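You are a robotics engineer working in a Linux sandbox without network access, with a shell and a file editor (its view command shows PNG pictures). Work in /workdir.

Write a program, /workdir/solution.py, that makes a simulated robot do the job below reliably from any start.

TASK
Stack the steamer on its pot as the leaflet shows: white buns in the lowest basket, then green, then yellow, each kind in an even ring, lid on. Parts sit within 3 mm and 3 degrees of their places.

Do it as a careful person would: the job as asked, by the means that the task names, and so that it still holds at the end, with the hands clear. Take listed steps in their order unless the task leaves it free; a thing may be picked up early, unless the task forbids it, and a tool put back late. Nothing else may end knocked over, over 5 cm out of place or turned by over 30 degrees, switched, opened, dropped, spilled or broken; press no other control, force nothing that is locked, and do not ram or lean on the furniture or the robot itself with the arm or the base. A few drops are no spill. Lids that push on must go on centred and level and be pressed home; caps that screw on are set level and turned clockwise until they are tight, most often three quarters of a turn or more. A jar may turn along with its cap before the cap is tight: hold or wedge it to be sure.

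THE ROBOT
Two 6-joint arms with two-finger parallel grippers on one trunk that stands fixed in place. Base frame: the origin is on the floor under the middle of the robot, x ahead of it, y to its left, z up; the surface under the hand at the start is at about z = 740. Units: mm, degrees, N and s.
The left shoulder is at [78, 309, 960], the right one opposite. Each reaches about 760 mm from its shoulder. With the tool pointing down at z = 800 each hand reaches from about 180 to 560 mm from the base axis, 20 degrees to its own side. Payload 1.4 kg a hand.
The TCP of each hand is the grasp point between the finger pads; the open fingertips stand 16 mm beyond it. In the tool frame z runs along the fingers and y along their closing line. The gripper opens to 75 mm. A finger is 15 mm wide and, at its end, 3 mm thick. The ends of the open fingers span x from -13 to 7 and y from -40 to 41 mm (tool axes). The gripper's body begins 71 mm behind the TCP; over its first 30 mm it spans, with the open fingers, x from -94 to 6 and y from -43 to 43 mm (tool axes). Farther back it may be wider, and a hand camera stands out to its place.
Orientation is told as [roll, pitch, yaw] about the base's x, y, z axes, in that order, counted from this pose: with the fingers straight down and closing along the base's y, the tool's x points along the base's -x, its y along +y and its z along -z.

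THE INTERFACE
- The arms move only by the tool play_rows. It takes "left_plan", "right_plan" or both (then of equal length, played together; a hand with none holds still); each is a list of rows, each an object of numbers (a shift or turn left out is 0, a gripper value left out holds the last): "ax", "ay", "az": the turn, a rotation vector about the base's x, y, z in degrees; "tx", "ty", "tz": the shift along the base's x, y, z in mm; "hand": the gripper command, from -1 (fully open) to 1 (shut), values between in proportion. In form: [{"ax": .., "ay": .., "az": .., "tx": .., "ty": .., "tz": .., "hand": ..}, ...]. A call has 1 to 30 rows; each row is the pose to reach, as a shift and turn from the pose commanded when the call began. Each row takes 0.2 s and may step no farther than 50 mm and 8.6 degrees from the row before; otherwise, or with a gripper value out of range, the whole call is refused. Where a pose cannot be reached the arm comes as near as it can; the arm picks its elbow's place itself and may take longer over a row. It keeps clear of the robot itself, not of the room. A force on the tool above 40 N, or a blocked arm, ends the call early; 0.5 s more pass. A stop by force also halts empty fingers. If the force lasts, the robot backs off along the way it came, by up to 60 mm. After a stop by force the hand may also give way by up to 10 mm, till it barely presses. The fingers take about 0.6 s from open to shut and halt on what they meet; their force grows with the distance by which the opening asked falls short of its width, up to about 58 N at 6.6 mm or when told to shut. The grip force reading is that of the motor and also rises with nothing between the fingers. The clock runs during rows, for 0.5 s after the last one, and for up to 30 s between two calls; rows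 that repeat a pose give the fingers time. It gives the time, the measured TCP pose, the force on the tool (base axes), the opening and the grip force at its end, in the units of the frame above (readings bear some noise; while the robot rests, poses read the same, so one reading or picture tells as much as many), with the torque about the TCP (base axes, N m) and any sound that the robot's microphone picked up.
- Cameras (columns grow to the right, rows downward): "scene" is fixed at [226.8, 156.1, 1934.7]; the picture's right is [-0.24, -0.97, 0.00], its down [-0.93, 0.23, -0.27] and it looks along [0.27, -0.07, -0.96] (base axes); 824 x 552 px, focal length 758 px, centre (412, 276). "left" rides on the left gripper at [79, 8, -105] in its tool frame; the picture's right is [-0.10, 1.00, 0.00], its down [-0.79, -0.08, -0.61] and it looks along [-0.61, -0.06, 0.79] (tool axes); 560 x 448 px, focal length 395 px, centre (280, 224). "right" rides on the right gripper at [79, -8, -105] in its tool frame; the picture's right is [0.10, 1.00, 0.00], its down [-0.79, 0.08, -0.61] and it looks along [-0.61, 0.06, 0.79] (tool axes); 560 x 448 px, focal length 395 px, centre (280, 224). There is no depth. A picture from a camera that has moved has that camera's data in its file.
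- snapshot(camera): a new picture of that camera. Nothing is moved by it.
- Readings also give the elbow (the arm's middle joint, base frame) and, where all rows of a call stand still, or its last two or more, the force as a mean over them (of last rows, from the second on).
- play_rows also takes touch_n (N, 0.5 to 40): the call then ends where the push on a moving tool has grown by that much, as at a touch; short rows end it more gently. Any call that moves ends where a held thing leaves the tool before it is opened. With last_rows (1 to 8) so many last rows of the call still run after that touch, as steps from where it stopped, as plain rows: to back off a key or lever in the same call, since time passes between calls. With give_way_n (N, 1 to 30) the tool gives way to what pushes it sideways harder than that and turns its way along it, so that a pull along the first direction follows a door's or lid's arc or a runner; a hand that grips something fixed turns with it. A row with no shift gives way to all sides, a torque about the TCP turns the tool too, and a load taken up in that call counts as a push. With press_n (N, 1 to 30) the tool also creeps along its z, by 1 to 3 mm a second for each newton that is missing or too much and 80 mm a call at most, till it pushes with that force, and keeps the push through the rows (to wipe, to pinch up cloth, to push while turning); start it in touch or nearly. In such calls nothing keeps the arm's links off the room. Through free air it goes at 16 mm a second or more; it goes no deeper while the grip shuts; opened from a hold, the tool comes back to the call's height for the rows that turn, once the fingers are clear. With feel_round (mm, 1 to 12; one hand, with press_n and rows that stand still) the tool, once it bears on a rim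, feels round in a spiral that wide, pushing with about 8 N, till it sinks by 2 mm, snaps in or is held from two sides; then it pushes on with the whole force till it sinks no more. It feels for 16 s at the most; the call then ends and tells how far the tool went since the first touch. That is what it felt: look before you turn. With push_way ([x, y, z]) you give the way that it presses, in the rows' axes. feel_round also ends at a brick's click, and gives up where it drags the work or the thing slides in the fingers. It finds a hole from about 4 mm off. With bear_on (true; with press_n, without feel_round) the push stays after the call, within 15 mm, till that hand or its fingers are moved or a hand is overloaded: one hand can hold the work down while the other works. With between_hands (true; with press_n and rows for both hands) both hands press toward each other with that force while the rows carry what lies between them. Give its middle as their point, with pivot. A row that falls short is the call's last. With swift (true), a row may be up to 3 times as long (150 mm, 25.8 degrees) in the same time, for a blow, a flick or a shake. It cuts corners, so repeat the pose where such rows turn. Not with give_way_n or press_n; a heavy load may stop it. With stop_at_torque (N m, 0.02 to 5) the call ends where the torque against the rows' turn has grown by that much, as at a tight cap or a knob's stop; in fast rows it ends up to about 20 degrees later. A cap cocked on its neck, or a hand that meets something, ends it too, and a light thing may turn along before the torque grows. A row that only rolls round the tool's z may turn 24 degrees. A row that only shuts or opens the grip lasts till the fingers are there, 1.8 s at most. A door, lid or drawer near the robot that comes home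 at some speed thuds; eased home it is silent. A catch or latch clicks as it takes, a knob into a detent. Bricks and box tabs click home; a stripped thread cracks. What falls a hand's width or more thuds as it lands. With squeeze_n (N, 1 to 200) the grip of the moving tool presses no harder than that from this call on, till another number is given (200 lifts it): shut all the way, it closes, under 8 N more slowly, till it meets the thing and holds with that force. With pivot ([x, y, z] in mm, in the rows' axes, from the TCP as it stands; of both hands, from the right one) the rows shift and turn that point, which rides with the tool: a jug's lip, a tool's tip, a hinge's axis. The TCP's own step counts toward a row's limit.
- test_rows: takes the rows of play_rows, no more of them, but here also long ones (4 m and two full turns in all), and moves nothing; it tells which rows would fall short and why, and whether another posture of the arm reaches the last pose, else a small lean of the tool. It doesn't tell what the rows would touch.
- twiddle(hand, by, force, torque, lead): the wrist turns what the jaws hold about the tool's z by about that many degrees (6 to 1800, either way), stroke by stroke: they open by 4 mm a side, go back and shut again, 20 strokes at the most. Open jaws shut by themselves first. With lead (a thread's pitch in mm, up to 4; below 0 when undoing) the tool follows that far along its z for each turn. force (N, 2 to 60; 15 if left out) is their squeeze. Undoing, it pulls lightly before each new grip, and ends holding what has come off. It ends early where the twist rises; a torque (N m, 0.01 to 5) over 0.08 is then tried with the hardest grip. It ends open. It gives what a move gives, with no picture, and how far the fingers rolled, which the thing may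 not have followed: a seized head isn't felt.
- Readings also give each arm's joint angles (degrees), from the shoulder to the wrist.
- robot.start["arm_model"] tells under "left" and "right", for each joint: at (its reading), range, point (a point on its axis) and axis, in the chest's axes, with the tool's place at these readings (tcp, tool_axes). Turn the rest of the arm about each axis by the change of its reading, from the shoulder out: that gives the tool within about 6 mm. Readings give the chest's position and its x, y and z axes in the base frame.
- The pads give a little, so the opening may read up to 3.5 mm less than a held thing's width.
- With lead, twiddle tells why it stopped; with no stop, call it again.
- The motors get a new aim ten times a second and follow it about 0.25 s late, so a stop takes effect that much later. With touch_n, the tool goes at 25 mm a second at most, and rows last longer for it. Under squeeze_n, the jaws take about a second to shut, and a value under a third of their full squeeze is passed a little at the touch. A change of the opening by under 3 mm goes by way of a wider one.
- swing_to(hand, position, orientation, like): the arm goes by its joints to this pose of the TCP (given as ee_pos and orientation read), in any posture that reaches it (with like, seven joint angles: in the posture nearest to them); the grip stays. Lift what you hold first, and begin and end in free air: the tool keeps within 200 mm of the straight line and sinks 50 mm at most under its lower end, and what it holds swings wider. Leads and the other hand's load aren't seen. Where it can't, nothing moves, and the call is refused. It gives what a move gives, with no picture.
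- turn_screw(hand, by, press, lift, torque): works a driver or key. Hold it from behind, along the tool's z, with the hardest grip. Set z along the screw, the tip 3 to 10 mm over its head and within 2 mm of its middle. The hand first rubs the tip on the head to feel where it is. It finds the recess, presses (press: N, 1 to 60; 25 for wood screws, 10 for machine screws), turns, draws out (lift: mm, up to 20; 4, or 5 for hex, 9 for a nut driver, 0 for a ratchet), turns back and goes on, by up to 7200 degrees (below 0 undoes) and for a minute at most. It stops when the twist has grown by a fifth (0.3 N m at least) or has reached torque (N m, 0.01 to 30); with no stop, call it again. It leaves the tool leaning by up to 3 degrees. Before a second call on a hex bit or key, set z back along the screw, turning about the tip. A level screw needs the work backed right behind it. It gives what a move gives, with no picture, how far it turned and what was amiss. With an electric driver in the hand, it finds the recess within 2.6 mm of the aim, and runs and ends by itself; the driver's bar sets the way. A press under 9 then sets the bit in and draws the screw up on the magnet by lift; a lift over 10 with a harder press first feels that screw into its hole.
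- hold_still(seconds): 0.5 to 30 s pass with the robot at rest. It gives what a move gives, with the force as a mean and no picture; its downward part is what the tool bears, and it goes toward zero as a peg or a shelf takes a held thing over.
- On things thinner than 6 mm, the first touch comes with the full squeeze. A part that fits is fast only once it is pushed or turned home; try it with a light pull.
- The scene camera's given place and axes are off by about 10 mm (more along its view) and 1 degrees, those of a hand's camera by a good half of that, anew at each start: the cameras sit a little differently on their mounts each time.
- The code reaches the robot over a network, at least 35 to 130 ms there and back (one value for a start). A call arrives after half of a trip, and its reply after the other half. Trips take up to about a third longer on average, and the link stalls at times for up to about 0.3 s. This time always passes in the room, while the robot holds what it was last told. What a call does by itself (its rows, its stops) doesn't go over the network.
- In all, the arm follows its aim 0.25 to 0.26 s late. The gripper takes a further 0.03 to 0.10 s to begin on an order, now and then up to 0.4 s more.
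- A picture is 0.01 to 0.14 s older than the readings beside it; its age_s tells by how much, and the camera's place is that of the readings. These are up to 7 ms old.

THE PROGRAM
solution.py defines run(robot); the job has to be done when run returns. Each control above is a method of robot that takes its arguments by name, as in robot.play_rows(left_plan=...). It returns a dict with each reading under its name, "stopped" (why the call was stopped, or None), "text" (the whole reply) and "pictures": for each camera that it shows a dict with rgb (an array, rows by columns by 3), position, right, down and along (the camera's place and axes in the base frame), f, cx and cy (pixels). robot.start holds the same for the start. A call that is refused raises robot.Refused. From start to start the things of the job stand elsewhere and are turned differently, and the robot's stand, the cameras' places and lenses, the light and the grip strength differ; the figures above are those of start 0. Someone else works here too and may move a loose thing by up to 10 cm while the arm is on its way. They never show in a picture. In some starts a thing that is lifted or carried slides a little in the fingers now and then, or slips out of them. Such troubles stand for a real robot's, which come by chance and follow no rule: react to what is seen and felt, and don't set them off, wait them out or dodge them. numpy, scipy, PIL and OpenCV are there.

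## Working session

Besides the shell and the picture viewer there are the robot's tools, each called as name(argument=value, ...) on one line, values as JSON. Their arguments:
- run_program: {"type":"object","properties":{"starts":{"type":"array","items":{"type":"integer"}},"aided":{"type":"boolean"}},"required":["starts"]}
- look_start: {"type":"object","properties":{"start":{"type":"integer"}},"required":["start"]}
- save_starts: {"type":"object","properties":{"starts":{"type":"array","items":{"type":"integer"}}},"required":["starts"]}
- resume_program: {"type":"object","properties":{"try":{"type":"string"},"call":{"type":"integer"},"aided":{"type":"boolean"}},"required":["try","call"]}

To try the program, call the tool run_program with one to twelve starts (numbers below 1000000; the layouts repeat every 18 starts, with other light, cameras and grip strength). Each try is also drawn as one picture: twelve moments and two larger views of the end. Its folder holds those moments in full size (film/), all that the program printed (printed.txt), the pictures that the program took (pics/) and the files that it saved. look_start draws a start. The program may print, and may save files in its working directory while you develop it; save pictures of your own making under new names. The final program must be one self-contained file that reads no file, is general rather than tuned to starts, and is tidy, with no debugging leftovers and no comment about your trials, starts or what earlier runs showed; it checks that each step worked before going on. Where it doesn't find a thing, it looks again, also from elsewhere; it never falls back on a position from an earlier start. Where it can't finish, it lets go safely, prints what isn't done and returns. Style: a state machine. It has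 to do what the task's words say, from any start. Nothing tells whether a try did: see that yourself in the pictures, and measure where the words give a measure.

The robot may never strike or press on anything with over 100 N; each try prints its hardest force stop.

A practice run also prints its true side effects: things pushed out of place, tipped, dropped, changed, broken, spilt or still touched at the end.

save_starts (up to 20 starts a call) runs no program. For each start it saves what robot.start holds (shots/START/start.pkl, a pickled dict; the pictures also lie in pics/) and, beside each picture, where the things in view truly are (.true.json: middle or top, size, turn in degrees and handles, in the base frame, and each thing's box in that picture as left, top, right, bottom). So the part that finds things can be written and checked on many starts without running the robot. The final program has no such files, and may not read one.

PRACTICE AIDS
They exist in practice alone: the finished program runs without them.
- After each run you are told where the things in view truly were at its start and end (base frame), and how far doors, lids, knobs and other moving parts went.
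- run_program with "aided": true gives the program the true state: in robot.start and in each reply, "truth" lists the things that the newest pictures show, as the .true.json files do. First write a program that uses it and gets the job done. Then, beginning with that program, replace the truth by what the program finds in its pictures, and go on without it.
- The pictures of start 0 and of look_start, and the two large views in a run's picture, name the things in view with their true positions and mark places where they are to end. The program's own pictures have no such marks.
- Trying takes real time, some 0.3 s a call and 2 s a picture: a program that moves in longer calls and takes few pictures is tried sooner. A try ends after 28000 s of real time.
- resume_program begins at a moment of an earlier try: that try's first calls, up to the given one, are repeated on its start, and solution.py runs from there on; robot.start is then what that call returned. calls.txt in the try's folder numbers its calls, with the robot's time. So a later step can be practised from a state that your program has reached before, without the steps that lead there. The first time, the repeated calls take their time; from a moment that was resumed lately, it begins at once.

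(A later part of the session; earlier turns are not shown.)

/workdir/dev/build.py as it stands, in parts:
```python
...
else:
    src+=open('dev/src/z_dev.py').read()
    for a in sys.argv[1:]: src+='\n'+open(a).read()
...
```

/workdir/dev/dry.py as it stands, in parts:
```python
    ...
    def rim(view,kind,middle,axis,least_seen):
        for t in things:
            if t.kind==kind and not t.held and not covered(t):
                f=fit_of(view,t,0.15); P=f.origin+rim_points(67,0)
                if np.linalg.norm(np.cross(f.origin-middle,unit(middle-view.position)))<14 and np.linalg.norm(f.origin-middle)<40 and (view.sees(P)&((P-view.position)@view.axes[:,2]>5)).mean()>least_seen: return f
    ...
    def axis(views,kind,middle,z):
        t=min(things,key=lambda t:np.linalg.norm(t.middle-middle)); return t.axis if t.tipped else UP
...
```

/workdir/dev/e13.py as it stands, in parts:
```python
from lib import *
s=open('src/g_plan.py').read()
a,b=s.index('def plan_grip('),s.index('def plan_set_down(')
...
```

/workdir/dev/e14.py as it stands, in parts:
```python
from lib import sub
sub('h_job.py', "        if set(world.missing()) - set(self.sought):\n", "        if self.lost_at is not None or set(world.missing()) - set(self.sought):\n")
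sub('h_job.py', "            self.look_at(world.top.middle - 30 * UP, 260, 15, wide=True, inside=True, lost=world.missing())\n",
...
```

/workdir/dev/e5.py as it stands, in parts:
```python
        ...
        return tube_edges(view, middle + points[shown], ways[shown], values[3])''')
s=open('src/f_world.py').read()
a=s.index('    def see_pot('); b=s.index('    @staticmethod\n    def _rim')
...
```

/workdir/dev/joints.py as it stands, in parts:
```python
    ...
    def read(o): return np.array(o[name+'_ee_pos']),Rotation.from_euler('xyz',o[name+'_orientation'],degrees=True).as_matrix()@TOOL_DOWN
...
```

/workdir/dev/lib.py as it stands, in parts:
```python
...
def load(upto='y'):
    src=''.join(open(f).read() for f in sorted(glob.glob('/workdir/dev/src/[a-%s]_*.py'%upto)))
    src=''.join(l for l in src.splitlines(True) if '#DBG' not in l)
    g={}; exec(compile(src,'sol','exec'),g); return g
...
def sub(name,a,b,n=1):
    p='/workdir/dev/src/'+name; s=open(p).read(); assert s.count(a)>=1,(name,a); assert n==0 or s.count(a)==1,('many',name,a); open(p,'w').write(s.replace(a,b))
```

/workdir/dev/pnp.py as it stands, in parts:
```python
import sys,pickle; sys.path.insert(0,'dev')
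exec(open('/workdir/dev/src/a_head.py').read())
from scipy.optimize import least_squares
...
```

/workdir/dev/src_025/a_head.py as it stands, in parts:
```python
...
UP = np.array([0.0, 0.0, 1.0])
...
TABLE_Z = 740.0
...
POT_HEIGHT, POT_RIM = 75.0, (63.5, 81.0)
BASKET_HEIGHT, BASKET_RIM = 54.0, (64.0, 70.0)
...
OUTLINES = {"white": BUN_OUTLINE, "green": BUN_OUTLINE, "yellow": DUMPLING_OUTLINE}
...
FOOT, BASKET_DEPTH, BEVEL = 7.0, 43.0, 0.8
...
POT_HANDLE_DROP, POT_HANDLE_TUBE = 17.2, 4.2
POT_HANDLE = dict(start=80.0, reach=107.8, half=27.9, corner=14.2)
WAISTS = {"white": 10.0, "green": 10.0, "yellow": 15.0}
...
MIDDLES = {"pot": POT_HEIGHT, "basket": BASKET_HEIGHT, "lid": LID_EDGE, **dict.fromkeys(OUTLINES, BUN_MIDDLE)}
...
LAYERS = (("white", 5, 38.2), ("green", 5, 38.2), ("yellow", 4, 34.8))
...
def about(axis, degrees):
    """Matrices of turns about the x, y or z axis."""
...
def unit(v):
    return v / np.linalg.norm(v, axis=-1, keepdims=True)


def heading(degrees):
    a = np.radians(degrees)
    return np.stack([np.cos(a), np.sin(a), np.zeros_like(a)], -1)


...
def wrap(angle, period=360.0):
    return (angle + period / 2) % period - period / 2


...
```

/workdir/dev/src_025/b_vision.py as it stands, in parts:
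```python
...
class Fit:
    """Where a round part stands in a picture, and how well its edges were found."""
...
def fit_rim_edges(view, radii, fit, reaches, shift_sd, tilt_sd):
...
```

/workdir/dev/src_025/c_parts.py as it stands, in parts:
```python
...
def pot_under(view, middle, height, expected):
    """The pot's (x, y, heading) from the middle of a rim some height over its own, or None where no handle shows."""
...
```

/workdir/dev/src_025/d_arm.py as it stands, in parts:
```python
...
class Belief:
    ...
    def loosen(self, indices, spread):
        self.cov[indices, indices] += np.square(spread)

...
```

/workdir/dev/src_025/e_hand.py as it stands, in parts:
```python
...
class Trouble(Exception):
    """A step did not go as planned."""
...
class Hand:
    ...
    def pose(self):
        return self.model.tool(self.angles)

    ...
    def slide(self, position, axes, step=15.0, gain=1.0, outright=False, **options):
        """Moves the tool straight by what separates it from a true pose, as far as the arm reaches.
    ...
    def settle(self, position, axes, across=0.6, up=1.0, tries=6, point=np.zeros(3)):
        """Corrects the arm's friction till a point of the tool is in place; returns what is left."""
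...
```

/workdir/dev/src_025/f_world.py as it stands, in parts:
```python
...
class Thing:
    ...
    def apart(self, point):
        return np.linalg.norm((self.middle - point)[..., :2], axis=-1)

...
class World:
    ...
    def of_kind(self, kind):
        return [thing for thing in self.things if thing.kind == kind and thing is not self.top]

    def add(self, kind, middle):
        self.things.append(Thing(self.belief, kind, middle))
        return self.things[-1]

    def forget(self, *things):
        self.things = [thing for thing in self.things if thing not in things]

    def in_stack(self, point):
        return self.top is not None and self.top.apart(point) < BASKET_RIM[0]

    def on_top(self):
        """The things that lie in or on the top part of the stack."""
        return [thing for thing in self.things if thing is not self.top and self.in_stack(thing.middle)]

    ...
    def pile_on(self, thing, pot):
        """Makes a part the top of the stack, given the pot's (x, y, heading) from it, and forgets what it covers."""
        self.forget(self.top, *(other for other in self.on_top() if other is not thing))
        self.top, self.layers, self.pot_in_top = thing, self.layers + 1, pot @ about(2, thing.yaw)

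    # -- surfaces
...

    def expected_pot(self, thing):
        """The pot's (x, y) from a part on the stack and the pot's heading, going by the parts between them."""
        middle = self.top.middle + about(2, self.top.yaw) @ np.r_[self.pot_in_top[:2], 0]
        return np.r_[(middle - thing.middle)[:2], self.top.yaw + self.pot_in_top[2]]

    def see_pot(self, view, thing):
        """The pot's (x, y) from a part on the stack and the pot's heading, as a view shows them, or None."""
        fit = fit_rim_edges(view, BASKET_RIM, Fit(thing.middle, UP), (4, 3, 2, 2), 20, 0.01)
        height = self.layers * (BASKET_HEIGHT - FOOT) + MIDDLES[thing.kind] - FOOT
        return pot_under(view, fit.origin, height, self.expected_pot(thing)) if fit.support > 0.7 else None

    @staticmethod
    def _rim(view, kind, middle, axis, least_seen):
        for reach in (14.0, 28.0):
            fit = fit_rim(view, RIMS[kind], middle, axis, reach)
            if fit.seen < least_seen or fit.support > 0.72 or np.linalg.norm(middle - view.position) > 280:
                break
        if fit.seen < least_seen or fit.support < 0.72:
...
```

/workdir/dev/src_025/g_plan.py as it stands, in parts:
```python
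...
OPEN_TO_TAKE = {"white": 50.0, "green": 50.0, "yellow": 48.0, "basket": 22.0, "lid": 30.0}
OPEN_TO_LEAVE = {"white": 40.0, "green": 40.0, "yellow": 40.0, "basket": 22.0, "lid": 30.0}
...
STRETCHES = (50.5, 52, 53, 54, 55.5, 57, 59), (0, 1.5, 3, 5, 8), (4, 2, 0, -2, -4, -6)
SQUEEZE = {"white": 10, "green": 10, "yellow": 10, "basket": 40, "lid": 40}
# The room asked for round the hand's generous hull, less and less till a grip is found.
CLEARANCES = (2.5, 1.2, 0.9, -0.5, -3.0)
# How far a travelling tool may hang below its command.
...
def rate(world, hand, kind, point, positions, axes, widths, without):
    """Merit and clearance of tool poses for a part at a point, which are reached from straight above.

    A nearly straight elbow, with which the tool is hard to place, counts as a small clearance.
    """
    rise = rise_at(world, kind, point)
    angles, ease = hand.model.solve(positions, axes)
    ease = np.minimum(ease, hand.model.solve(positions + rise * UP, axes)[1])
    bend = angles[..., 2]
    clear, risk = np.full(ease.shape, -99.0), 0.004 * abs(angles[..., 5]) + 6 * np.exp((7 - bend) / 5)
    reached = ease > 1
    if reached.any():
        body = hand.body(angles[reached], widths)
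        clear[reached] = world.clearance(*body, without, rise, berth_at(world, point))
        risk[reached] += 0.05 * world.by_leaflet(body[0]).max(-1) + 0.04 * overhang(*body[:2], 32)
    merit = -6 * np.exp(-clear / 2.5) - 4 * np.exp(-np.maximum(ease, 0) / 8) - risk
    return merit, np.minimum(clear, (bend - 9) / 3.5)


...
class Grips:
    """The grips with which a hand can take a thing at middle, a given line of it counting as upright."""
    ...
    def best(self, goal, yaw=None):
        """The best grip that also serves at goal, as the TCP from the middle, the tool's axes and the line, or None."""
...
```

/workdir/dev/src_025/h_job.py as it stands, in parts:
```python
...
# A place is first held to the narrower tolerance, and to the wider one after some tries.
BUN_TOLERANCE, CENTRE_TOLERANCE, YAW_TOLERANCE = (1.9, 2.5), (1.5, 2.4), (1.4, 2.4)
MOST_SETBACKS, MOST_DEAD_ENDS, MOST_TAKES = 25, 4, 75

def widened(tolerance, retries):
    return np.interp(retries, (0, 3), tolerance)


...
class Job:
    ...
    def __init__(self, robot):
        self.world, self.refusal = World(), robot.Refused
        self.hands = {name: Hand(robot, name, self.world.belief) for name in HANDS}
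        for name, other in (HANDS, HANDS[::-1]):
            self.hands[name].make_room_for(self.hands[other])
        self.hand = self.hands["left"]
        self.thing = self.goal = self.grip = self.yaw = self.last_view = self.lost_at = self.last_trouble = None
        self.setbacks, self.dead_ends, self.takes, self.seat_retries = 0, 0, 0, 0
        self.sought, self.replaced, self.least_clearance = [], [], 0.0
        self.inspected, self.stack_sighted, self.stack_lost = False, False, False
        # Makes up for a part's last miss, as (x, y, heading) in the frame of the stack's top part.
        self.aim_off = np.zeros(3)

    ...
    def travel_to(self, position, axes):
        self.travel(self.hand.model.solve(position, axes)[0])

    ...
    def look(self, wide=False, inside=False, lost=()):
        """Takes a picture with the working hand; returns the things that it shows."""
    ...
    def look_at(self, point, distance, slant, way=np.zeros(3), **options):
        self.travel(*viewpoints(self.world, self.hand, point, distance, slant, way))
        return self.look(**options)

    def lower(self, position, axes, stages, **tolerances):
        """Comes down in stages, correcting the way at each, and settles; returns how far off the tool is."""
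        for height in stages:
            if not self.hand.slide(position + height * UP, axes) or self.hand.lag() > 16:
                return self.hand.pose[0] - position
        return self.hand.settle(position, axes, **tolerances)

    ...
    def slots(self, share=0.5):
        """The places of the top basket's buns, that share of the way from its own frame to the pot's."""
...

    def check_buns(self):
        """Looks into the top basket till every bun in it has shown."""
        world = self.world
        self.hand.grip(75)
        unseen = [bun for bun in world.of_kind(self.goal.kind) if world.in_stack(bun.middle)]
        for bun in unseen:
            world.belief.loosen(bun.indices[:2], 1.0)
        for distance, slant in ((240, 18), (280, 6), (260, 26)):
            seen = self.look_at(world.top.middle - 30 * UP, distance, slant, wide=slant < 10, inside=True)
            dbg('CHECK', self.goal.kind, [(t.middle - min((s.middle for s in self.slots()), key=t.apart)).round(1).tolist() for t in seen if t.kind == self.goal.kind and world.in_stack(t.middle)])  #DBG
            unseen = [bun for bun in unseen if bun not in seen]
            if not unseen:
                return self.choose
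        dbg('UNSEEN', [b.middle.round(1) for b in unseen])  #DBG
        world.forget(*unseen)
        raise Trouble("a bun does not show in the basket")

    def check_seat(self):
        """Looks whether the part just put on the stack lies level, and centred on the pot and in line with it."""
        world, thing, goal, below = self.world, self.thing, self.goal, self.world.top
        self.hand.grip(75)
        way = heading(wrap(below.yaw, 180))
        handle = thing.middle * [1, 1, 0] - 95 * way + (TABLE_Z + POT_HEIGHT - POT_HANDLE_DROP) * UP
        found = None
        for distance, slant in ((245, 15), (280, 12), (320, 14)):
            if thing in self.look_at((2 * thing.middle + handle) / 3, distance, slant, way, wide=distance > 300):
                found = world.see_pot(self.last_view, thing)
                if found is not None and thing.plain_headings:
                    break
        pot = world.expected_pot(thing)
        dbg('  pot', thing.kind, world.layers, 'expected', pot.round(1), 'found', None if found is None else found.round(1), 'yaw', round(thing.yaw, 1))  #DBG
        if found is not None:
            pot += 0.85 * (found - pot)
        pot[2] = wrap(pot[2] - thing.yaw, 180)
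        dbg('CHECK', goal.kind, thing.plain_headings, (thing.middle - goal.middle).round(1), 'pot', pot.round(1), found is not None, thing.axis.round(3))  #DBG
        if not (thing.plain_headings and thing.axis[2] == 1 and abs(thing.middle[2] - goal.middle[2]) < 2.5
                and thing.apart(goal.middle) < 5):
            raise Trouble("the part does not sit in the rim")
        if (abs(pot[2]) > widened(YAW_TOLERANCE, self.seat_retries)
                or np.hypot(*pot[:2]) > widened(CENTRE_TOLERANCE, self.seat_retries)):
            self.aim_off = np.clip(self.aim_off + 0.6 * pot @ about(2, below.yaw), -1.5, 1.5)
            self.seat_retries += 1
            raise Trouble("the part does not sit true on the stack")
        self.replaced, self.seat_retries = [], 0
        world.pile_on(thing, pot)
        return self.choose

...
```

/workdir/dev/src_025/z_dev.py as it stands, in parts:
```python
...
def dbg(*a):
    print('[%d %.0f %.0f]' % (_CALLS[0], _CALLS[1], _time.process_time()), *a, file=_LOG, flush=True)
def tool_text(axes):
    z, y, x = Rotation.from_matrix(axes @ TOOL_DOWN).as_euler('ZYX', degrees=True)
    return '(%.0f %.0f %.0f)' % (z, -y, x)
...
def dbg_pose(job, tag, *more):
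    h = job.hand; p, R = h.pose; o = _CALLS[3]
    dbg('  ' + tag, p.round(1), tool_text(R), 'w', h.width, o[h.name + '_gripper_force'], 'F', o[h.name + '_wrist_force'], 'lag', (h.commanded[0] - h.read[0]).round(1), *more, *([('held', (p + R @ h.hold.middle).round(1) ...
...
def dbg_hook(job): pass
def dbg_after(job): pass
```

```bash
cd /workdir; python3 - <<'EOF' | head -70
import pickle,numpy as np
np.set_printoptions(precision=1,suppress=True,linewidth=200)
R=pickle.load(open('/tmp/push.pkl','rb'))
for r in sorted([r for r in R if r[9][0]<-15 and r[8]<6.5],key=lambda r:r[8]): print(*r)
print()
for r in sorted([r for r in R if r[8]<1.7 and r[0][:3]=='025'],key=lambda r:r[8]): print(*r)
EOF
```

```text
025185 707 2 90 -57 40.0 0.0 -0.1 -1.2 [-23.8  24.4  -2. ] 89 -18.1 [0. 0. 0.] [0. 1. 0.]
019106 639 2 92 -50 45.0 0.0 1.7 1.3 [-23.8  24.4  -2. ] 96 -19.1 [0. 1. 0.] [0. 1. 0.]
022130 482 1 -149 20 48.0 7.0 1.9 1.4 [-23.8 -24.4  -2. ] -165 -23.7 [0. 0. 0.] [0. 0. 0.]
022178 813 2 92 -50 45.0 -0.0 1.7 1.5 [-23.8  24.4  -2. ] 95 -17.7 [0. 0. 0.] [0. 0. 0.]
019103 185 0 146 166 -15.0 8.0 2.7 1.6 [-81. -33. -46.] -90 -18.5 [ 1. -1. -2.] [ 0.  0. -2.]
01997 644 2 97 -46 45.0 0.0 3.5 1.8 [-23.8  24.4  -2. ] 102 -18.6 [0. 0. 0.] [0. 0. 0.]
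01998 390 1 1 -124 -10.0 7.0 2.8 1.9 [-45.7  28.8 -27. ] -61 -20.2 [0. 0. 0.] [0. 0. 0.]
022140 701 1 2 -17 40.0 0.0 1.8 1.9 [-29.9  25.1  -9. ] 20 -26.3 [0. 0. 0.] [0. 0. 0.]
022178 686 1 -74 -1 35.0 7.0 2.3 2.0 [-29.9 -25.1  -9. ] -99 -21.9 [0. 0. 0.] [0. 0. 0.]
025183 637 2 91 -47 45.0 1.0 2.4 2.3 [-23.8  24.4  -2. ] 96 -19.2 [0. 0. 0.] [0. 0. 0.]
01997 265 0 3 -3 35.0 0.0 3.3 2.6 [-29.9  25.1  -9. ] 26 -24.3 [0. 0. 0.] [0. 0. 0.]
022135 143 0 -73 151 -10.0 -0.0 3.9 2.6 [-66.9 -31.5 -39. ] 28 -24.2 [0. 0. 0.] [0. 0. 0.]
022136 621 1 73 -22 40.0 -0.0 2.1 2.6 [-23.8  24.4  -2. ] 88 -24.4 [0. 0. 0.] [0. 0. 0.]
019109 546 1 75 -6 40.0 -7.0 3.3 2.7 [-29.9  25.1  -9. ] 98 -22.2 [0. 0. 0.] [0. 0. 0.]
022135 652 2 90 -42 45.0 0.0 2.7 2.7 [-23.8  24.4  -2. ] 97 -19.7 [0. 0. 0.] [0. 0. 0.]
019102 585 2 92 -47 45.0 -0.0 2.9 2.8 [-23.8  24.4  -2. ] 97 -19.5 [0. 0. 0.] [0. 0. 0.]
022136 282 0 -1 -2 35.0 0.0 2.8 3.0 [-29.9  25.1  -9. ] 23 -24.3 [0. 0. 0.] [0. 0. 0.]
022178 639 1 -4 7 40.0 8.0 2.5 3.0 [-29.9 -25.1  -9. ] -27 -23.5 [0. 0. 0.] [0. 0. 0.]
025126 701 2 91 -43 45.0 0.0 2.9 3.0 [-23.8  24.4  -2. ] 98 -20.6 [0. 0. 0.] [0. 0. 0.]
022136 548 1 -74 5 35.0 -0.0 3.0 3.1 [-29.9 -25.1  -9. ] -97 -25.6 [0. 0. 0.] [0. 0. 0.]
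022140 721 1 2 -17 40.0 -0.0 2.0 3.1 [-29.9  25.1  -9. ] 20 -25.7 [0. 0. 0.] [0. 0. 0.]
01995 307 0 -3 -3 35.0 -0.0 2.4 3.2 [-29.9  25.1  -9. ] 20 -25.0 [0. 0. 0.] [0. 0. 0.]
025160 299 0 -71 -1 30.0 -0.0 2.3 3.2 [-29.9  25.1  -9. ] -47 -25.2 [0. 0. 0.] [0. 0. 0.]
025182 115 0 70 -10 40.0 0.0 4.0 3.2 [-29.9  25.1  -9. ] 91 -25.7 [0. 0. 0.] [0. 0. 0.]
025183 562 1 1 -1 35.0 0.0 2.6 3.2 [-29.9  25.1  -9. ] 25 -23.4 [0. 0. 0.] [0. 0. 0.]
025214 616 1 0 0 35.0 0.0 3.5 3.2 [-29.9  25.1  -9. ] 24 -23.9 [0. 0. 0.] [0. 0. 0.]
022130 610 1 -2 -1 35.0 0.0 3.3 3.3 [-29.9  25.1  -9. ] 22 -24.1 [0. 0. 0.] [0. 0. 0.]
022146 409 1 71 -14 40.0 0.0 4.3 3.3 [-29.9  25.1  -9. ] 90 -25.0 [0. 0. 0.] [0. 0. 0.]
025182 376 1 -3 0 35.0 0.0 2.5 3.3 [-29.9  25.1  -9. ] 22 -25.3 [0. 0. 0.] [0. 0. 0.]
025188 493 1 0 -126 -10.0 7.0 3.0 3.3 [-45.7  28.8 -27. ] -64 -19.9 [ 1. -2.  1.] [ 1. -2.  1.]
022160 437 1 77 -17 48.0 -7.0 3.1 3.4 [-23.8  24.4  -2. ] 95 -20.0 [0. 0. 0.] [0. 0. 0.]
022178 216 0 -74 11 40.0 0.0 3.5 3.4 [-29.9 -25.1  -9. ] -95 -24.8 [0. 0. 0.] [0. 0. 0.]
019103 270 0 73 -10 40.0 1.0 4.0 3.5 [-29.9  25.1  -9. ] 94 -25.7 [0. 0. 0.] [0. 0. 0.]
022136 514 1 -1 -125 -10.0 7.0 2.2 3.5 [-45.7  28.8 -27. ] -67 -19.7 [ 0. -1.  1.] [ 0. -1.  1.]
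022143 294 0 -2 2 35.0 -0.0 3.6 3.5 [-29.9 -25.1  -9. ] -26 -22.9 [0. 0. 0.] [0. 0. 0.]
025181 286 0 -1 -2 35.0 0.0 3.3 3.5 [-29.9  25.1  -9. ] 23 -23.7 [0. 0. 0.] [0. 0. 0.]
025200 411 1 72 -15 40.0 0.0 4.0 3.5 [-29.9  25.1  -9. ] 91 -26.0 [0. 0. 0.] [0. 0. 0.]
025200 430 1 -76 13 40.0 -0.0 3.4 3.5 [-29.9 -25.1  -9. ] -96 -24.8 [0. 0. 0.] [0. 0. 0.]
025214 279 0 -75 6 40.0 7.0 3.2 3.5 [-29.9 -25.1  -9. ] -98 -22.9 [0. 0. 0.] [0. 0. 0.]
019103 313 0 -1 1 35.0 0.0 3.8 3.6 [-29.9 -25.1  -9. ] -25 -22.8 [0. 0. 0.] [0. 0. 0.]
022140 653 1 2 -5 35.0 0.0 2.8 3.6 [-29.9  25.1  -9. ] 25 -24.5 [0. 0. 0.] [0. 0. 0.]
022178 297 0 -73 4 35.0 0.0 2.7 3.6 [-29.9 -25.1  -9. ] -96 -25.4 [0. 0. 0.] [0. 0. 0.]
025182 397 1 -4 1 36.0 0.0 2.9 3.6 [-29.9 -25.1  -9. ] -28 -25.2 [0. 0. 0.] [0. 0. 0.]
025188 358 0 -1 4 35.0 -0.0 2.9 3.6 [-29.9 -25.1  -9. ] -24 -24.1 [0. 0. 0.] [0. 0. 0.]
022160 279 0 -4 4 40.0 7.0 3.3 3.7 [-29.9 -25.1  -9. ] -28 -22.1 [0. 0. 0.] [0. 0. 0.]
025196 252 0 -1 1 35.0 -0.0 4.0 3.7 [-29.9 -25.1  -9. ] -25 -23.1 [0. 0. 0.] [0. 0. 0.]
025200 449 1 -2 -1 35.0 -0.0 3.7 3.7 [-29.9  25.1  -9. ] 22 -23.2 [0. 0. 0.] [0. 0. 0.]
019106 278 0 -1 1 35.0 0.0 4.3 3.8 [-29.9 -25.1  -9. ] -25 -22.4 [0. 0. 0.] [0. 0. 0.]
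025185 256 0 -77 11 40.0 -0.0 4.4 3.8 [-29.9 -25.1  -9. ] -97 -25.1 [0. 0. 0.] [0. 0. 0.]
025214 254 0 0 0 36.0 0.0 3.7 3.8 [-29.9 -25.1  -9. ] -25 -23.6 [0. 0. 0.] [0. 0. 0.]
01998 413 1 -2 8 45.0 7.0 2.8 3.9 [-23.8 -24.4  -2. ] -23 -22.6 [0. 0. 0.] [0. 0. 0.]
022130 248 0 -75 12 40.0 -0.0 4.5 3.9 [-29.9 -25.1  -9. ] -95 -24.6 [0. 0. 0.] [0. 0. 0.]
022135 519 1 -1 -3 40.0 -7.0 3.2 3.9 [-29.9  25.1  -9. ] 24 -22.5 [0. 0. 0.] [0. 0. 0.]
022140 245 0 -73 13 40.0 -0.0 4.3 3.9 [-29.9 -25.1  -9. ] -93 -24.2 [0. 0. 0.] [0. 0. 0.]
022160 497 1 -74 11 40.0 0.0 4.2 3.9 [-29.9 -25.1  -9. ] -95 -25.2 [0. 0. 0.] [0. 0. 0.]
025187 99 0 -139 -125 -10.0 6.0 2.7 3.9 [-45.7  28.8 -27. ] 156 -18.2 [-2.  1.  1.] [-2.  1.  1.]
019102 217 0 1 -4 35.0 -0.0 2.9 4.0 [-29.9  25.1  -9. ] 24 -24.3 [0. 0. 0.] [0. 0. 0.]
019109 245 0 -76 10 35.0 -0.0 4.0 4.0 [-29.9 -25.1  -9. ] -97 -25.2 [ 0. -1.  0.] [ 0. -1.  0.]
022128 426 1 -75 3 35.0 0.0 4.0 4.0 [-29.9 -25.1  -9. ] -98 -23.2 [0. 0. 0.] [0. 0. 0.]
022143 544 1 -7 19 45.0 7.0 3.2 4.0 [-29.9 -25.1  -9. ] -25 -23.8 [0. 0. 0.] [0. 0. 0.]
025188 575 1 -1 4 35.0 0.0 1.7 4.0 [-29.9 -25.1  -9. ] -24 -24.8 [0. 0. 0.] [0. 0. 0.]
025200 211 0 71 -8 40.0 0.0 4.1 4.0 [-29.9  25.1  -9. ] 93 -25.4 [0. 0. 0.] [0. 0. 0.]
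019124 321 0 -4 4 40.0 7.0 3.1 4.1 [-29.9 -25.1  -9. ] -28 -22.1 [0. 0. 0.] [0. 0. 0.]
022140 315 0 0 3 41.0 -7.0 3.0 4.1 [-23.8  24.4  -2. ] 25 -21.3 [0. 0. 0.] [0. 0. 0.]
025160 280 0 1 -1 35.0 0.0 3.4 4.1 [-29.9  25.1  -9. ] 25 -23.9 [0. 0. 0.] [0. 0. 0.]
025185 511 1 -1 1 35.0 0.0 3.5 4.1 [-29.9 -25.1  -9. ] -25 -25.0 [0. 0. 0.] [0. 0. 0.]
019103 613 2 -93 12 30.0 1.0 5.0 4.2 [-29.9 -25.1  -9. ] -112 -18.9 [0. 0. 0.] [0. 0. 0.]
019105 569 1 0 -3 35.0 -0.0 3.5 4.2 [-29.9  25.1  -9. ] 24 -23.5 [0. 0. 0.] [0. 0. 0.]
019109 442 1 73 -10 40.0 -0.0 3.9 4.2 [-29.9  25.1  -9. ] 94 -25.4 [0. 0. 0.] [0. 0. 0.]
022128 464 1 -3 3 35.0 0.0 3.4 4.2 [-29.9 -25.1  -9. ] -27 -25.4 [0. 0. 0.] [0. 0. 0.]Traceback (most recent call last):
  File "<stdin>", line 6, in <module>
BrokenPipeError: [Errno 32] Broken pipe
```

```bash
cd /workdir; python3 - <<'EOF' 2>&1 | head -60
import sys; sys.path.insert(0,'dev')
import pickle,numpy as np
np.set_printoptions(precision=1,suppress=True,linewidth=200)
R=pickle.load(open('/tmp/push.pkl','rb'))
N=[r for r in R if r[5]<-2]; print(len(N))
for r in sorted([r for r in N if r[9][0]<-15 or abs(r[-1]).sum()>0],key=lambda r:r[8]): print(*r[:-2],r[-1])
print()
for r in sorted([r for r in R if r[8]<1.8 and r[0][:3]=='025'],key=lambda r:r[8]): print(*r[:-2],r[-1])
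EOF
```

```text
43
019103 185 0 146 166 -15.0 8.0 2.7 1.6 [-81. -33. -46.] -90 -18.5 [ 0.  0. -2.]
01998 390 1 1 -124 -10.0 7.0 2.8 1.9 [-45.7  28.8 -27. ] -61 -20.2 [0. 0. 0.]
022135 143 0 -73 151 -10.0 -0.0 3.9 2.6 [-66.9 -31.5 -39. ] 28 -24.2 [0. 0. 0.]
025188 493 1 0 -126 -10.0 7.0 3.0 3.3 [-45.7  28.8 -27. ] -64 -19.9 [ 1. -2.  1.]
022136 514 1 -1 -125 -10.0 7.0 2.2 3.5 [-45.7  28.8 -27. ] -67 -19.7 [ 0. -1.  1.]
025187 99 0 -139 -125 -10.0 6.0 2.7 3.9 [-45.7  28.8 -27. ] 156 -18.2 [-2.  1.  1.]
01998 575 2 -88 160 -10.0 -0.0 4.4 9.1 [-66.9 -31.5 -39. ] 26 -18.9 [0. 0. 0.]

025185 707 2 90 -57 40.0 0.0 -0.1 -1.2 [-23.8  24.4  -2. ] 89 -18.1 [0. 1. 0.]
025160 139 0 -146 173 15.0 0.0 0.1 -0.3 [  6.  -33.9 -27. ] -117 -24.8 [1. 0. 0.]
025214 133 0 -144 174 15.0 0.0 0.9 0.1 [  6.  -33.9 -27. ] -115 -24.4 [1. 0. 0.]
025184 661 2 -180 177 25.0 0.0 0.8 0.4 [  6.  -31.5 -21. ] -151 -20.8 [ 0. -1.  0.]
025214 379 1 -148 175 15.0 -7.0 1.4 0.4 [  6.  -31.5 -21. ] -122 -21.9 [0. 0. 0.]
025160 467 1 76 -28 55.0 -0.0 1.2 0.8 [  6.  44. -58.] 158 -28.0 [0. 0. 0.]
025188 408 1 144 171 16.0 -7.0 1.7 0.8 [  6.  -31.5 -21. ] 168 -21.3 [-1.  0.  0.]
025214 92 0 143 166 0.0 8.0 2.0 0.8 [  6.  -33.9 -27. ] 176 -21.2 [-1.  0.  0.]
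025184 706 2 89 -179 25.0 0.0 1.2 0.9 [  6.   33.9 -27. ] 58 -21.0 [1. 2. 0.]
025185 187 0 71 -23 56.0 -0.0 0.6 0.9 [-8.  22.6 16. ] 84 -23.4 [0. 0. 0.]
025185 360 1 145 -172 15.0 7.0 1.8 0.9 [  6.   31.5 -21. ] 120 -21.5 [0. 0. 0.]
025187 244 1 149 -173 15.0 7.0 1.5 1.0 [  6.   31.5 -21. ] 124 -21.5 [0. 0. 0.]
025196 614 2 94 -52 45.0 -0.0 1.1 1.1 [  6.   36.3 -33. ] 139 -20.8 [0. 1. 0.]
025214 511 1 74 -23 56.0 0.0 2.5 1.2 [-8.  22.6 16. ] 87 -28.1 [0. 0. 0.]
025185 398 1 -150 171 15.0 -7.0 1.8 1.3 [  6.  -31.5 -21. ] -125 -21.2 [0. 0. 0.]
025214 334 1 143 -179 10.0 0.0 3.2 1.3 [  6.   33.9 -27. ] 111 -25.1 [0. 0. 0.]
025185 650 2 179 178 25.0 0.0 2.1 1.4 [  6.  -31.5 -21. ] -151 -18.4 [0. 0. 0.]
025126 391 1 145 167 -0.0 7.0 1.8 1.5 [  6.  -33.9 -27. ] 178 -21.3 [0. 0. 0.]
025181 518 2 178 179 25.0 0.0 1.5 1.5 [  6.   33.9 -27. ] 146 -20.4 [-1.  0.  0.]
025126 676 2 93 -36 55.0 -1.0 1.5 1.6 [  6.   41.5 -46. ] 161 -23.8 [0. 0. 0.]
025214 406 1 -146 170 15.0 -7.0 1.4 1.6 [  6.  -31.5 -21. ] -122 -20.7 [ 0. -2. -1.]
025183 433 1 -147 165 10.0 -7.0 1.8 1.7 [  6.  -31.5 -21. ] -124 -21.6 [0. 0. 0.]
025185 213 0 72 -26 53.0 -0.0 2.0 1.7 [-8.  22.6 16. ] 84 -27.9 [0. 0. 0.]
```

```bash
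cd /workdir/dev; cat > e15.py <<'EOF'
from lib import sub
sub('a_head.py','reach=107.8','reach=108.2')
sub('g_plan.py','''    merit = -6 * np.exp(-clear / 2.5)''','''    if kind in OUTLINES and world.in_stack(point):
        # Leaning backward brings the fingers' roots down to the rim.
        clear -= 20 * np.maximum(axes[..., 2, 0], 0)
    merit = -6 * np.exp(-clear / 2.5)''')
sub('f_world.py','''        """Makes a part the top of the stack, given the pot's (x, y, heading) from it, and forgets what it covers."""
        self.forget(self.top, *(other for other in self.on_top() if other is not thing))
        self.top, self.layers, self.pot_in_top = thing, self.layers + 1, pot @ about(2, thing.yaw)
''','''        """Makes a part the top of the stack, given the pot in its frame, and forgets what it covers."""
        self.forget(self.top, *(other for other in self.on_top() if other is not thing))
        self.top, self.layers, self.pot_in_top = thing, self.layers + 1, pot
''')
sub('f_world.py','''    def expected_pot(self, thing):
        """The pot's (x, y) from a part on the stack and the pot's heading, going by the parts between them."""
        middle = self.top.middle + about(2, self.top.yaw) @ np.r_[self.pot_in_top[:2], 0]
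        return np.r_[(middle - thing.middle)[:2], self.top.yaw + self.pot_in_top[2]]

    def see_pot(self, view, thing):
        """The pot's (x, y) from a part on the stack and the pot's heading, as a view shows them, or None."""
        fit = fit_rim_edges(view, BASKET_RIM, Fit(thing.middle, UP), (4, 3, 2, 2), 20, 0.01)
        height = self.layers * (BASKET_HEIGHT - FOOT) + MIDDLES[thing.kind] - FOOT
        return pot_under(view, fit.origin, height, self.expected_pot(thing)) if fit.support > 0.7 else None
''','''    def see_pot(self, view, thing):
        """The pot's (x, y, heading) in the frame of the stack's top or of a part on it, and whether a view shows it."""
        middle = self.top.middle + about(2, self.top.yaw) @ np.r_[self.pot_in_top[:2], 0]
        pot = np.r_[(middle - thing.middle)[:2], self.top.yaw + self.pot_in_top[2]]
        fit = fit_rim_edges(view, BASKET_RIM, Fit(thing.middle, UP), (4, 3, 2, 2), 20, 0.01)
        height = (self.layers - (thing is self.top)) * (BASKET_HEIGHT - FOOT) + MIDDLES[thing.kind] - FOOT
        found = pot_under(view, fit.origin, height, pot) if fit.support > 0.7 else None
        dbg('  pot', thing.kind, self.layers - (thing is self.top), 'expected', pot.round(1), 'found', None if found is None else found.round(1), 'yaw', round(thing.yaw, 1), thing is self.top)  #DBG
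        if found is not None:
            pot += 0.9 * (found - pot)
        return np.r_[pot[:2], wrap(pot[2] - thing.yaw, 180)] @ about(2, thing.yaw), found is not None
''')
sub('h_job.py','''    def lower(self, position''','''    def look_at_stack(self, part, distance, slant, **options):
        """Looks at a part of the stack so that the pot's near handle shows beside it."""
        way = heading(wrap(self.world.top.yaw, 180))
        handle = part.middle * [1, 1, 0] - 95 * way + (TABLE_Z + POT_HEIGHT - POT_HANDLE_DROP) * UP
        return self.look_at((2 * part.middle + handle) / 3, distance, slant, way, **options)

    def lower(self, position''')
s=open('src/h_job.py').read()
a=s.index('    def check_buns(self):'); b=s.index('        dbg(\'CHECK\', goal.kind, thing.plain_headings')
s=s[:a]+'''    def check_buns(self):
        """Looks into the top basket till every bun in it has shown, and whether the basket has been pushed."""
        world, top = self.world, self.world.top
        self.hand.grip(75)
        buns = {bun for bun in world.of_kind(self.goal.kind) if world.in_stack(bun.middle)}
        for bun in buns:
            world.belief.loosen(bun.indices[:2], 1.0)
        seen, pot_shown = self.look_at_stack(top, 245, 15, inside=True), False
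        if top in seen:
            world.pot_in_top, pot_shown = world.see_pot(self.last_view, top)
        for distance, slant in ((280, 6), (260, 26)):
            if buns - set(seen):
                seen += self.look_at(top.middle - 30 * UP, distance, slant, wide=slant < 10, inside=True)
        dbg('CHECK', self.goal.kind, [(t.middle - min((s.middle for s in self.slots()), key=t.apart)).round(1).tolist() for t in seen if t.kind == self.goal.kind and world.in_stack(t.middle)])  #DBG
        if buns - set(seen):
            world.forget(*buns - set(seen))
            raise Trouble("a bun does not show in the basket")
        dbg_push(self)  #DBG
        pushed = pot_shown and np.hypot(*world.pot_in_top[:2]) > widened(PUSH_TOLERANCE, self.recentrings)
        return self.recentre if pushed and self.recentrings < MOST_RECENTRINGS else self.choose

    def recentre(self):
        """Takes the top basket lightly by its wall and draws it back over the pot's middle."""
        hand, world, top = self.hand, self.world, self.world.top
        self.recentrings += 1
        shift = about(2, top.yaw) @ (world.pot_in_top * [1, 1, 0])
        grips = Grips(world, hand, top, top.middle, UP, CLEARANCES[0])
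        grips.merit += 8 * abs(grips.axes[..., 1] @ unit(shift))
        grip = grips.best(top.middle, top.yaw)
        if not grip:
            return self.choose
        offset, axes, _ = grip
        dbg('PINCH', shift.round(1), tool_text(axes), offset.round(1))  #DBG
        hand.grip(OPEN_TO_TAKE["basket"])
        self.travel_to(top.middle + offset + 46 * UP, axes)
        if top not in self.look(inside=True):
            raise Trouble("the basket does not show under the hand")
        position = top.middle + offset + 6 * UP
        if abs(self.lower(position, axes, (20, 8), across=1.0, up=1.5)).max() > 3.2:
            raise Trouble("the hand does not get to the basket")
        hand.grip(0, squeeze_n=LIGHT_SQUEEZE)
        dbg_pose(self, 'pinched', (hand.pose[0] - position).round(1))  #DBG
        position[2] = hand.pose[0][2]
        hand.settle(position + shift, hand.pose[1], across=0.5, up=2.0, tries=5)
        dbg_pose(self, 'drawn', (hand.pose[0] - position).round(1))  #DBG
        hand.grip(OPEN_TO_LEAVE["basket"])
        hand.slide(position + shift + 40 * UP, axes)
        for thing in [*world.on_top(), top]:
            thing.middle = thing.middle + shift
        world.belief.loosen(top.indices[:2], 1.0)
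        return self.check_buns

    def check_seat(self):
        """Looks whether the part just put on the stack lies level, and centred on the pot and in line with it."""
        world, thing, goal = self.world, self.thing, self.goal
        self.hand.grip(75)
        pot = None
        for distance, slant in ((245, 15), (280, 12), (320, 14)):
            if thing in self.look_at_stack(thing, distance, slant, wide=distance > 300):
                pot, shown = world.see_pot(self.last_view, thing)
                if shown and thing.plain_headings:
                    break
'''+s[b:]
open('src/h_job.py','w').write(s)
sub('h_job.py',"'pot', pot.round(1), found is not None, thing.axis","'pot', pot is not None and pot.round(1), pot is not None and shown, thing.axis")
sub('h_job.py','''        if not (thing.plain_headings and thing.axis[2] == 1 and abs(thing.middle[2] - goal.middle[2]) < 2.5
                and thing.apart(goal.middle) < 5):''','''        if (pot is None or not thing.plain_headings or thing.axis[2] < 1
                or abs(thing.middle[2] - goal.middle[2]) > 2.5 or thing.apart(goal.middle) > 5):''')
sub('h_job.py','0.6 * pot @ about(2, below.yaw)','0.6 * pot @ about(2, world.top.yaw - thing.yaw)')
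sub('h_job.py','        self.replaced, self.seat_retries = [], 0\n','        self.replaced, self.seat_retries, self.recentrings = [], 0, 0\n')
sub('h_job.py','        self.setbacks, self.dead_ends, self.takes, self.seat_retries = 0, 0, 0, 0\n','        self.setbacks = self.dead_ends = self.takes = self.seat_retries = self.recentrings = 0\n')
sub('h_job.py','''BUN_TOLERANCE, CENTRE_TOLERANCE, YAW_TOLERANCE = (1.9, 2.5), (1.5, 2.4), (1.4, 2.4)
MOST_SETBACKS, MOST_DEAD_ENDS, MOST_TAKES = 25, 4, 75''','''BUN_TOLERANCE, CENTRE_TOLERANCE, PUSH_TOLERANCE, YAW_TOLERANCE = (1.9, 2.5), (1.5, 2.4), (1.7, 2.3), (1.4, 2.4)
MOST_SETBACKS, MOST_DEAD_ENDS, MOST_TAKES, MOST_RECENTRINGS = 25, 4, 75, 5''')
sub('g_plan.py','''"basket": 40, "lid": 40}
''','''"basket": 40, "lid": 40}
LIGHT_SQUEEZE = 7
''')
sub('z_dev.py','def dbg_after(job): pass','def dbg_after(job): pass\ndef dbg_push(job): pass')
EOF
python3 e15.py; cat > x_push.py <<'EOF'


_PUSHED = set()
def dbg_push(job):
    w = job.world; n = len(w.on_top()); key = (w.layers, n)
    if n in (1, LAYERS[w.layers - 1][1]) and key not in _PUSHED and (n > 1 or w.layers == 2):
        _PUSHED.add(key); a = np.random.default_rng(_CALLS[0]).uniform(0, 360)
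        w.pot_in_top[:2] += 2.3 * heading(a)[:2]
        w.pot_in_top[:2] *= max(1, 2.35 / np.hypot(*w.pot_in_top[:2])); job.recentrings -= 1
        dbg('FAKE', w.pot_in_top.round(1))
EOF
cat dry.py | head -150
```

```text
"""python3 dev/dry.py layout [seed] [v] : whole job with a fake robot and oracle sight"""
import sys; sys.path.insert(0,'/workdir/dev')
from lib import *
from layouts import layout
import time, traceback, re
def make(verbose):
    src=''.join(open(f).read() for f in sorted(glob.glob('/workdir/dev/src/[a-y]_*.py')))
    g={}; exec(compile(src,'sol','exec'),g); return g
def dry(k,seed=0,verbose=False,events=None,arm_sd=1.0):
    G=make(verbose); globals().update({a:b for a,b in G.items() if a[0]!='_'})
    rng=np.random.default_rng(seed*100+k); LOG=[]; N=[0,0.0]
    def dbg(*a):
        s='[%d %.0f] '%(N[0],N[1])+' '.join(str(x) for x in a); LOG.append(s)
        if verbose: print(s)
    def tool_text(axes):
        z,y,x=Rotation.from_matrix(axes@TOOL_DOWN).as_euler('ZYX',degrees=True); return '(%.0f %.0f %.0f)'%(z,-y,x)
    no=lambda *a,**k:None
    G.update(dbg=dbg,tool_text=tool_text,dbg_view=no,dbg_seen=lambda j,v,s:dbg(' look',j.hand.name,j.hand.pose[0].round(),''.join(t.kind[0] for t in s)),dbg_pose=no,dbg_world=no,dbg_hook=no,dbg_after=no,dbg_robot=lambda r:r)
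    class T:
        def __init__(s,kind,m,yaw): s.kind,s.middle,s.R=kind,np.array(m,float),about(2,yaw); s.held=None
        yaw=property(lambda s:bearing(s.R[:,0])); axis=property(lambda s:s.R[:,2]); tipped=property(lambda s:s.R[2,2]<0.9)
    L=layout(k); things=[T(n,np.r_[c[:2],z+MIDDLES[n]],y+90) for n,c,y,z in L if n!='tray']
    B=np.array([t.middle for t in things if t.kind=='basket']); first=B.min(0)
    if not any(t.kind=='lid' for t in things): things.append(T('lid',np.r_[first[:2]+166,744+24],rng.uniform(-5,5)))
    trayB=np.r_[first[:2]+64,746]; on=np.array([t.middle for t in things if t.kind in OUTLINES and t.middle[2]>755])
    trayA=trayB+[5,-524,0]
    trays=[(trayA,np.eye(3)),(trayB,np.eye(3))]
    def floor(p): return 744. if min(World.beyond_tray(p,t) for t in trays)<0 else 740.
    for t in things:
        if t.kind in OUTLINES: t.middle[2]=floor(t.middle)+13
    for kind,n,_ in LAYERS:
        while sum(t.kind==kind for t in things)<n:
            p=trayA+np.r_[rng.uniform(-230,230,2),0]
            if p[0]>200 and abs(World.beyond_tray(p,trays[0]))>28 and all(np.hypot(*(t.middle-p)[:2])>(58 if t.kind in OUTLINES else 140) for t in things): things.append(T(kind,np.r_[p[:2],floor(p)+13],0))
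    pot=[t for t in things if t.kind=='pot'][0]
    start=pickle.load(open('/workdir/shots/%d/start.pkl'%k,'rb'))
    class Refused(Exception): pass
    class Arm: pass
    arms={}; worst=[99,None]
    for n in HANDS:
        a=arms[n]=Arm(); a.kin=Kinematics(start['arm_model'][n],np.array(start['chest position']))
        a.read=(np.array(start[n+'_ee_pos']),Rotation.from_euler('xyz',start[n+'_orientation'],degrees=True).as_matrix()@TOOL_DOWN); a.width=75.
        b=Belief(); a.model=ArmModel(a.kin,b,a.kin.angles(*a.read)[0]); b.mean=b.mean+arm_sd*0.6*np.linalg.cholesky(b.cov+1e-9*np.eye(24))@rng.normal(size=24)
        v=View(start['pictures'][n]); a.given=((v.position-a.read[0])@a.read[1],a.read[1].T@v.axes); a.held=None
    def true(n): a=arms[n]; return a.model.tool(a.kin.angles(*a.read)[0])
    def under(t):
        z=floor(t.middle)
        for o in things:
            if o is not t and not o.held and o.kind in('pot','basket') and np.hypot(*(o.middle-t.middle)[:2])<60 and o.middle[2]<t.middle[2]+(40 if t.kind in OUTLINES else 0):
                z=max(z,o.middle[2]-(BASKET_DEPTH if t.kind in OUTLINES else FOOT))
        return z
    def drop(t):
        if t.axis[2]>0.62 or t.kind not in OUTLINES: t.R=about(2,t.yaw)
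        t.held=None; t.middle[2]=under(t)+height_of_middle(t.kind,t.axis)
    job=[None]; grey=np.full((448,560,3),150,np.uint8)
    class Robot:
        def __init__(s): s.start=start; s.Refused=Refused
        def reply(s):
            o=dict(stopped=None,text='')
            for n,a in arms.items():
                o[n+'_ee_pos']=a.read[0]; o[n+'_orientation']=Rotation.from_matrix(a.read[1]@TOOL_DOWN).as_euler('xyz',degrees=True); o[n+'_gripper_width']=a.width
            return o
        def snapshot(s,camera):
            N[0]+=1; N[1]+=1; a=arms[camera]; ax=a.read[1]@a.given[1]
            return dict(pictures={camera:dict(start['pictures'][camera],rgb=grey,position=a.read[0]+a.read[1]@a.given[0],right=ax[:,0],down=ax[:,1],along=ax[:,2])})
        def play_rows(s,left_plan=None,right_plan=None,**o):
            N[0]+=1; n='left' if left_plan else 'right'; a=arms[n]; rows=left_plan or right_plan; N[1]+=0.7+0.2*len(rows)
            p0,R0=a.read; last=(p0,R0); text=''
            assert 1<=len(rows)<=30
            P=[]
            for r in rows:
                p=p0+[r.get(c,0) for c in('tx','ty','tz')]; R=turn([r.get(c,0) for c in('ax','ay','az')])@R0
                if np.linalg.norm(p-last[0])>50 or np.linalg.norm(rotvec_of(R@last[1].T))>8.6: raise Refused('step too long %s %s'%(p-last[0],rotvec_of(R@last[1].T)))
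                last=(p,R); ang=a.kin.angles(p,R)[0]; P.append(ang)
                if (ang<a.kin.limits[:,0]-2.2).any() or (ang>a.kin.limits[:,1]+2.2).any(): text='out of reach'; dbg('REACH',ang.round())
            a.read=last; p,R=true(n)
            if job[0]:
                W=World(); W.trays=trays; W.things=[t for t in things if not t.held and not (t.kind=='lid' and np.linalg.norm(t.middle-p)<90)]
                h=job[0].hands[n]; m=h.model; h.model=a.model
                c=W.clearance(*h.body(np.array(P),a.width),berth=None).min() if a.width>38 or not (a.held and a.held.kind in OUTLINES) else 9; h.model=m
                if c<worst[0]: worst[:]=c,N[0]
                if c<-2.5: dbg('TOUCH',c.round(1))
            if a.held:
                a.held.middle,a.held.R=p+R@a.held.held[0],R@a.held.held[1]
                if events and len(rows)>8 and rng.random()<events:
                    t=a.held; a.held=None; a.width=0.; q=P[rng.integers(len(P))]; pp,RR=a.model.tool(q); t.middle=pp+RR@t.held[0]; t.held=None
                    for _ in range(200):
                        d=[np.hypot(*(o.middle-t.middle)[:2]) for o in things]
                        r=17 if t.kind in OUTLINES else 70
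                        if t.middle[0]>200 and all(o is t or (o.kind in OUTLINES and (x>r+17 or covered(o))) or (o.kind not in OUTLINES and (x>r+85 or (x<45 and r<20 and o.kind!='lid'))) for o,x in zip(things,d)): break
                        t.middle[:2]+=rng.normal(size=2)*15
                    if t.kind in OUTLINES and rng.random()<0.6: t.R=about(2,rng.uniform(0,360))@about(1,rng.choice(TIPPED_TILTS[t.kind]))
                    t.middle[2]=1000; drop(t); dbg('EVENT drop',t.kind,t.middle.round(),t.tipped)
            elif events and len(rows)>8 and N[0]>25 and rng.random()<events/3:
                c=[t for t in things if np.hypot(*(t.middle-pot.middle)[:2])>70]
                if c:
                    t=job[0].thing and min(c,key=lambda t:np.linalg.norm(t.middle-job[0].thing.middle)); t=t if t and rng.random()<0.7 else c[rng.integers(len(c))]
                    for _ in range(50):
                        m=t.middle+heading(rng.uniform(0,360))*rng.uniform(30,100); r=17 if t.kind in OUTLINES else 70
                        if m[0]>190+r and min(np.hypot(m[0]-60,abs(m[1])-300),999)<690 and all(o is t or np.hypot(*(o.middle-m)[:2])>r+(25 if o.kind in OUTLINES else 90) for o in things) and min(abs(World.beyond_tray(m,x)+4) for x in trays)>r+6:
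                            t.middle=m; t.R=about(2,rng.uniform(-30,30))@t.R; drop(t); dbg('EVENT move',t.kind,m.round()); break
            if 'hand' in rows[-1]:
                w=37.5*(1-rows[-1]['hand'])
                if a.held and w>GRIPPED[a.held.kind]+1: drop(a.held); a.held=None
                if w<1:
                    for t in things:
                        l=(t.middle-p)@R
                        ok={'basket':abs(np.hypot(*(t.middle-p)[:2])-67)<12 and -25<p[2]-t.middle[2]<10,'lid':np.linalg.norm(t.middle+21.5*UP-p-R@PADS)<8,'pot':False}.get(t.kind,np.linalg.norm(l-[0,0,8])<13)
                        if ok:
                            if t.kind in OUTLINES: l[1]=6*(t.axis@R)[1]
                            a.held=t; t.held=(l,R.T@t.R); w=GRIPPED[t.kind]-1; break
                a.width=w
            o=s.reply(); o['text']=text; return o
    robot=Robot()
    # oracle sight
    def cam():
        h=job[0].hand; p,R=true(h.name); return p+R@h.mount[0],R@h.mount[1]
    def seen_as(view,t):
        p,R=cam(); M=view.axes@R.T; return view.position+M@(t.middle-p),M@t.R
    def covered(t): return any(o is not t and o.kind in('basket','lid') and not o.held and np.hypot(*(o.middle-t.middle)[:2])<60 and o.middle[2]>t.middle[2]+10 and (t.kind not in OUTLINES or o.middle[2]-BASKET_DEPTH>t.middle[2] or o.kind=='lid') for o in things)
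    def fit_of(view,t,sd):
        m,R=seen_as(view,t); f=Fit(m+rng.normal(size=3)*sd,R[:,2]); f.R=R; f.t=t; f.support=f.seen=f.closeness=1.
        f.information=np.diag([1/sd**2]*3+[3e4]*3); return f
    def find_buns(view,kind,z,wanted,expected,lost,inside=False):
        out=[]; least_seen=0.4 if inside else 0.55
        for t in things:
            if t.kind==kind and not t.held and not covered(t):
                f=fit_of(view,t,0.25)
                if t.tipped and not lost and not any(e.tipped and e.apart(f.origin)<10 for e in expected): continue
                if not t.tipped: f.axis=UP
                if (f.origin-view.position)@view.axes[:,2]>20 and view.sees(f.origin+rim_points(16,0)).mean()>least_seen and wanted(f.origin) and abs(f.origin[2]-z-13)<35 and not job[0].world.hidden(view.position,f.origin[None]).any(): out.append(f)
        return out
    def rim(view,kind,middle,axis,least_seen):
        for t in things:
            if t.kind==kind and not t.held and not covered(t):
                f=fit_of(view,t,0.15); P=f.origin+rim_points(67,0)
                if np.linalg.norm(np.cross(f.origin-middle,unit(middle-view.position)))<14 and np.linalg.norm(f.origin-middle)<40 and (view.sees(P)&((P-view.position)@view.axes[:,2]>5)).mean()>least_seen: return f
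    def rim_spots(view,radii,z,around,span):
        for t in things:
            if t.kind in RIMS and not t.held and not covered(t):
                m=seen_as(view,t)[0]; p=view.on_plane(view.project(m),z)
                if np.linalg.norm((p-around)[:2])<span and abs(m[2]-z)<40: yield p
    def yaw(view,f): return bearing(f.R[:,0])+rng.normal()*0.2
    def held(view,kind,middle,axis):
        t=arms[job[0].hand.name].held; f=Fit(t.held[0]+rng.normal(size=3)*0.15,t.held[1][:,2]); f.support=f.seen=1.; f.information=np.eye(6)*20; f.R=t.held[1]; f.t=t; return f
    def measure_round(s,view):
        t=arms[job[0].hand.name].held; s.middle=t.held[0].copy(); R=t.held[1]; s.axes=R if R[:,0]@s.axes[:,0]>0 else R@about(2,180.); return True
    def surfaces(w,views): w.trays=list(trays); w.table=(np.min([World.beyond_tray(w.CELLS,t) for t in trays],0)>0)*(w.CELLS[...,0]<800)*(abs(w.CELLS[...,1])<650)*1.
    def axis(views,kind,middle,z):
        t=min(things,key=lambda t:np.linalg.norm(t.middle-middle)); return t.axis if t.tipped else UP
```

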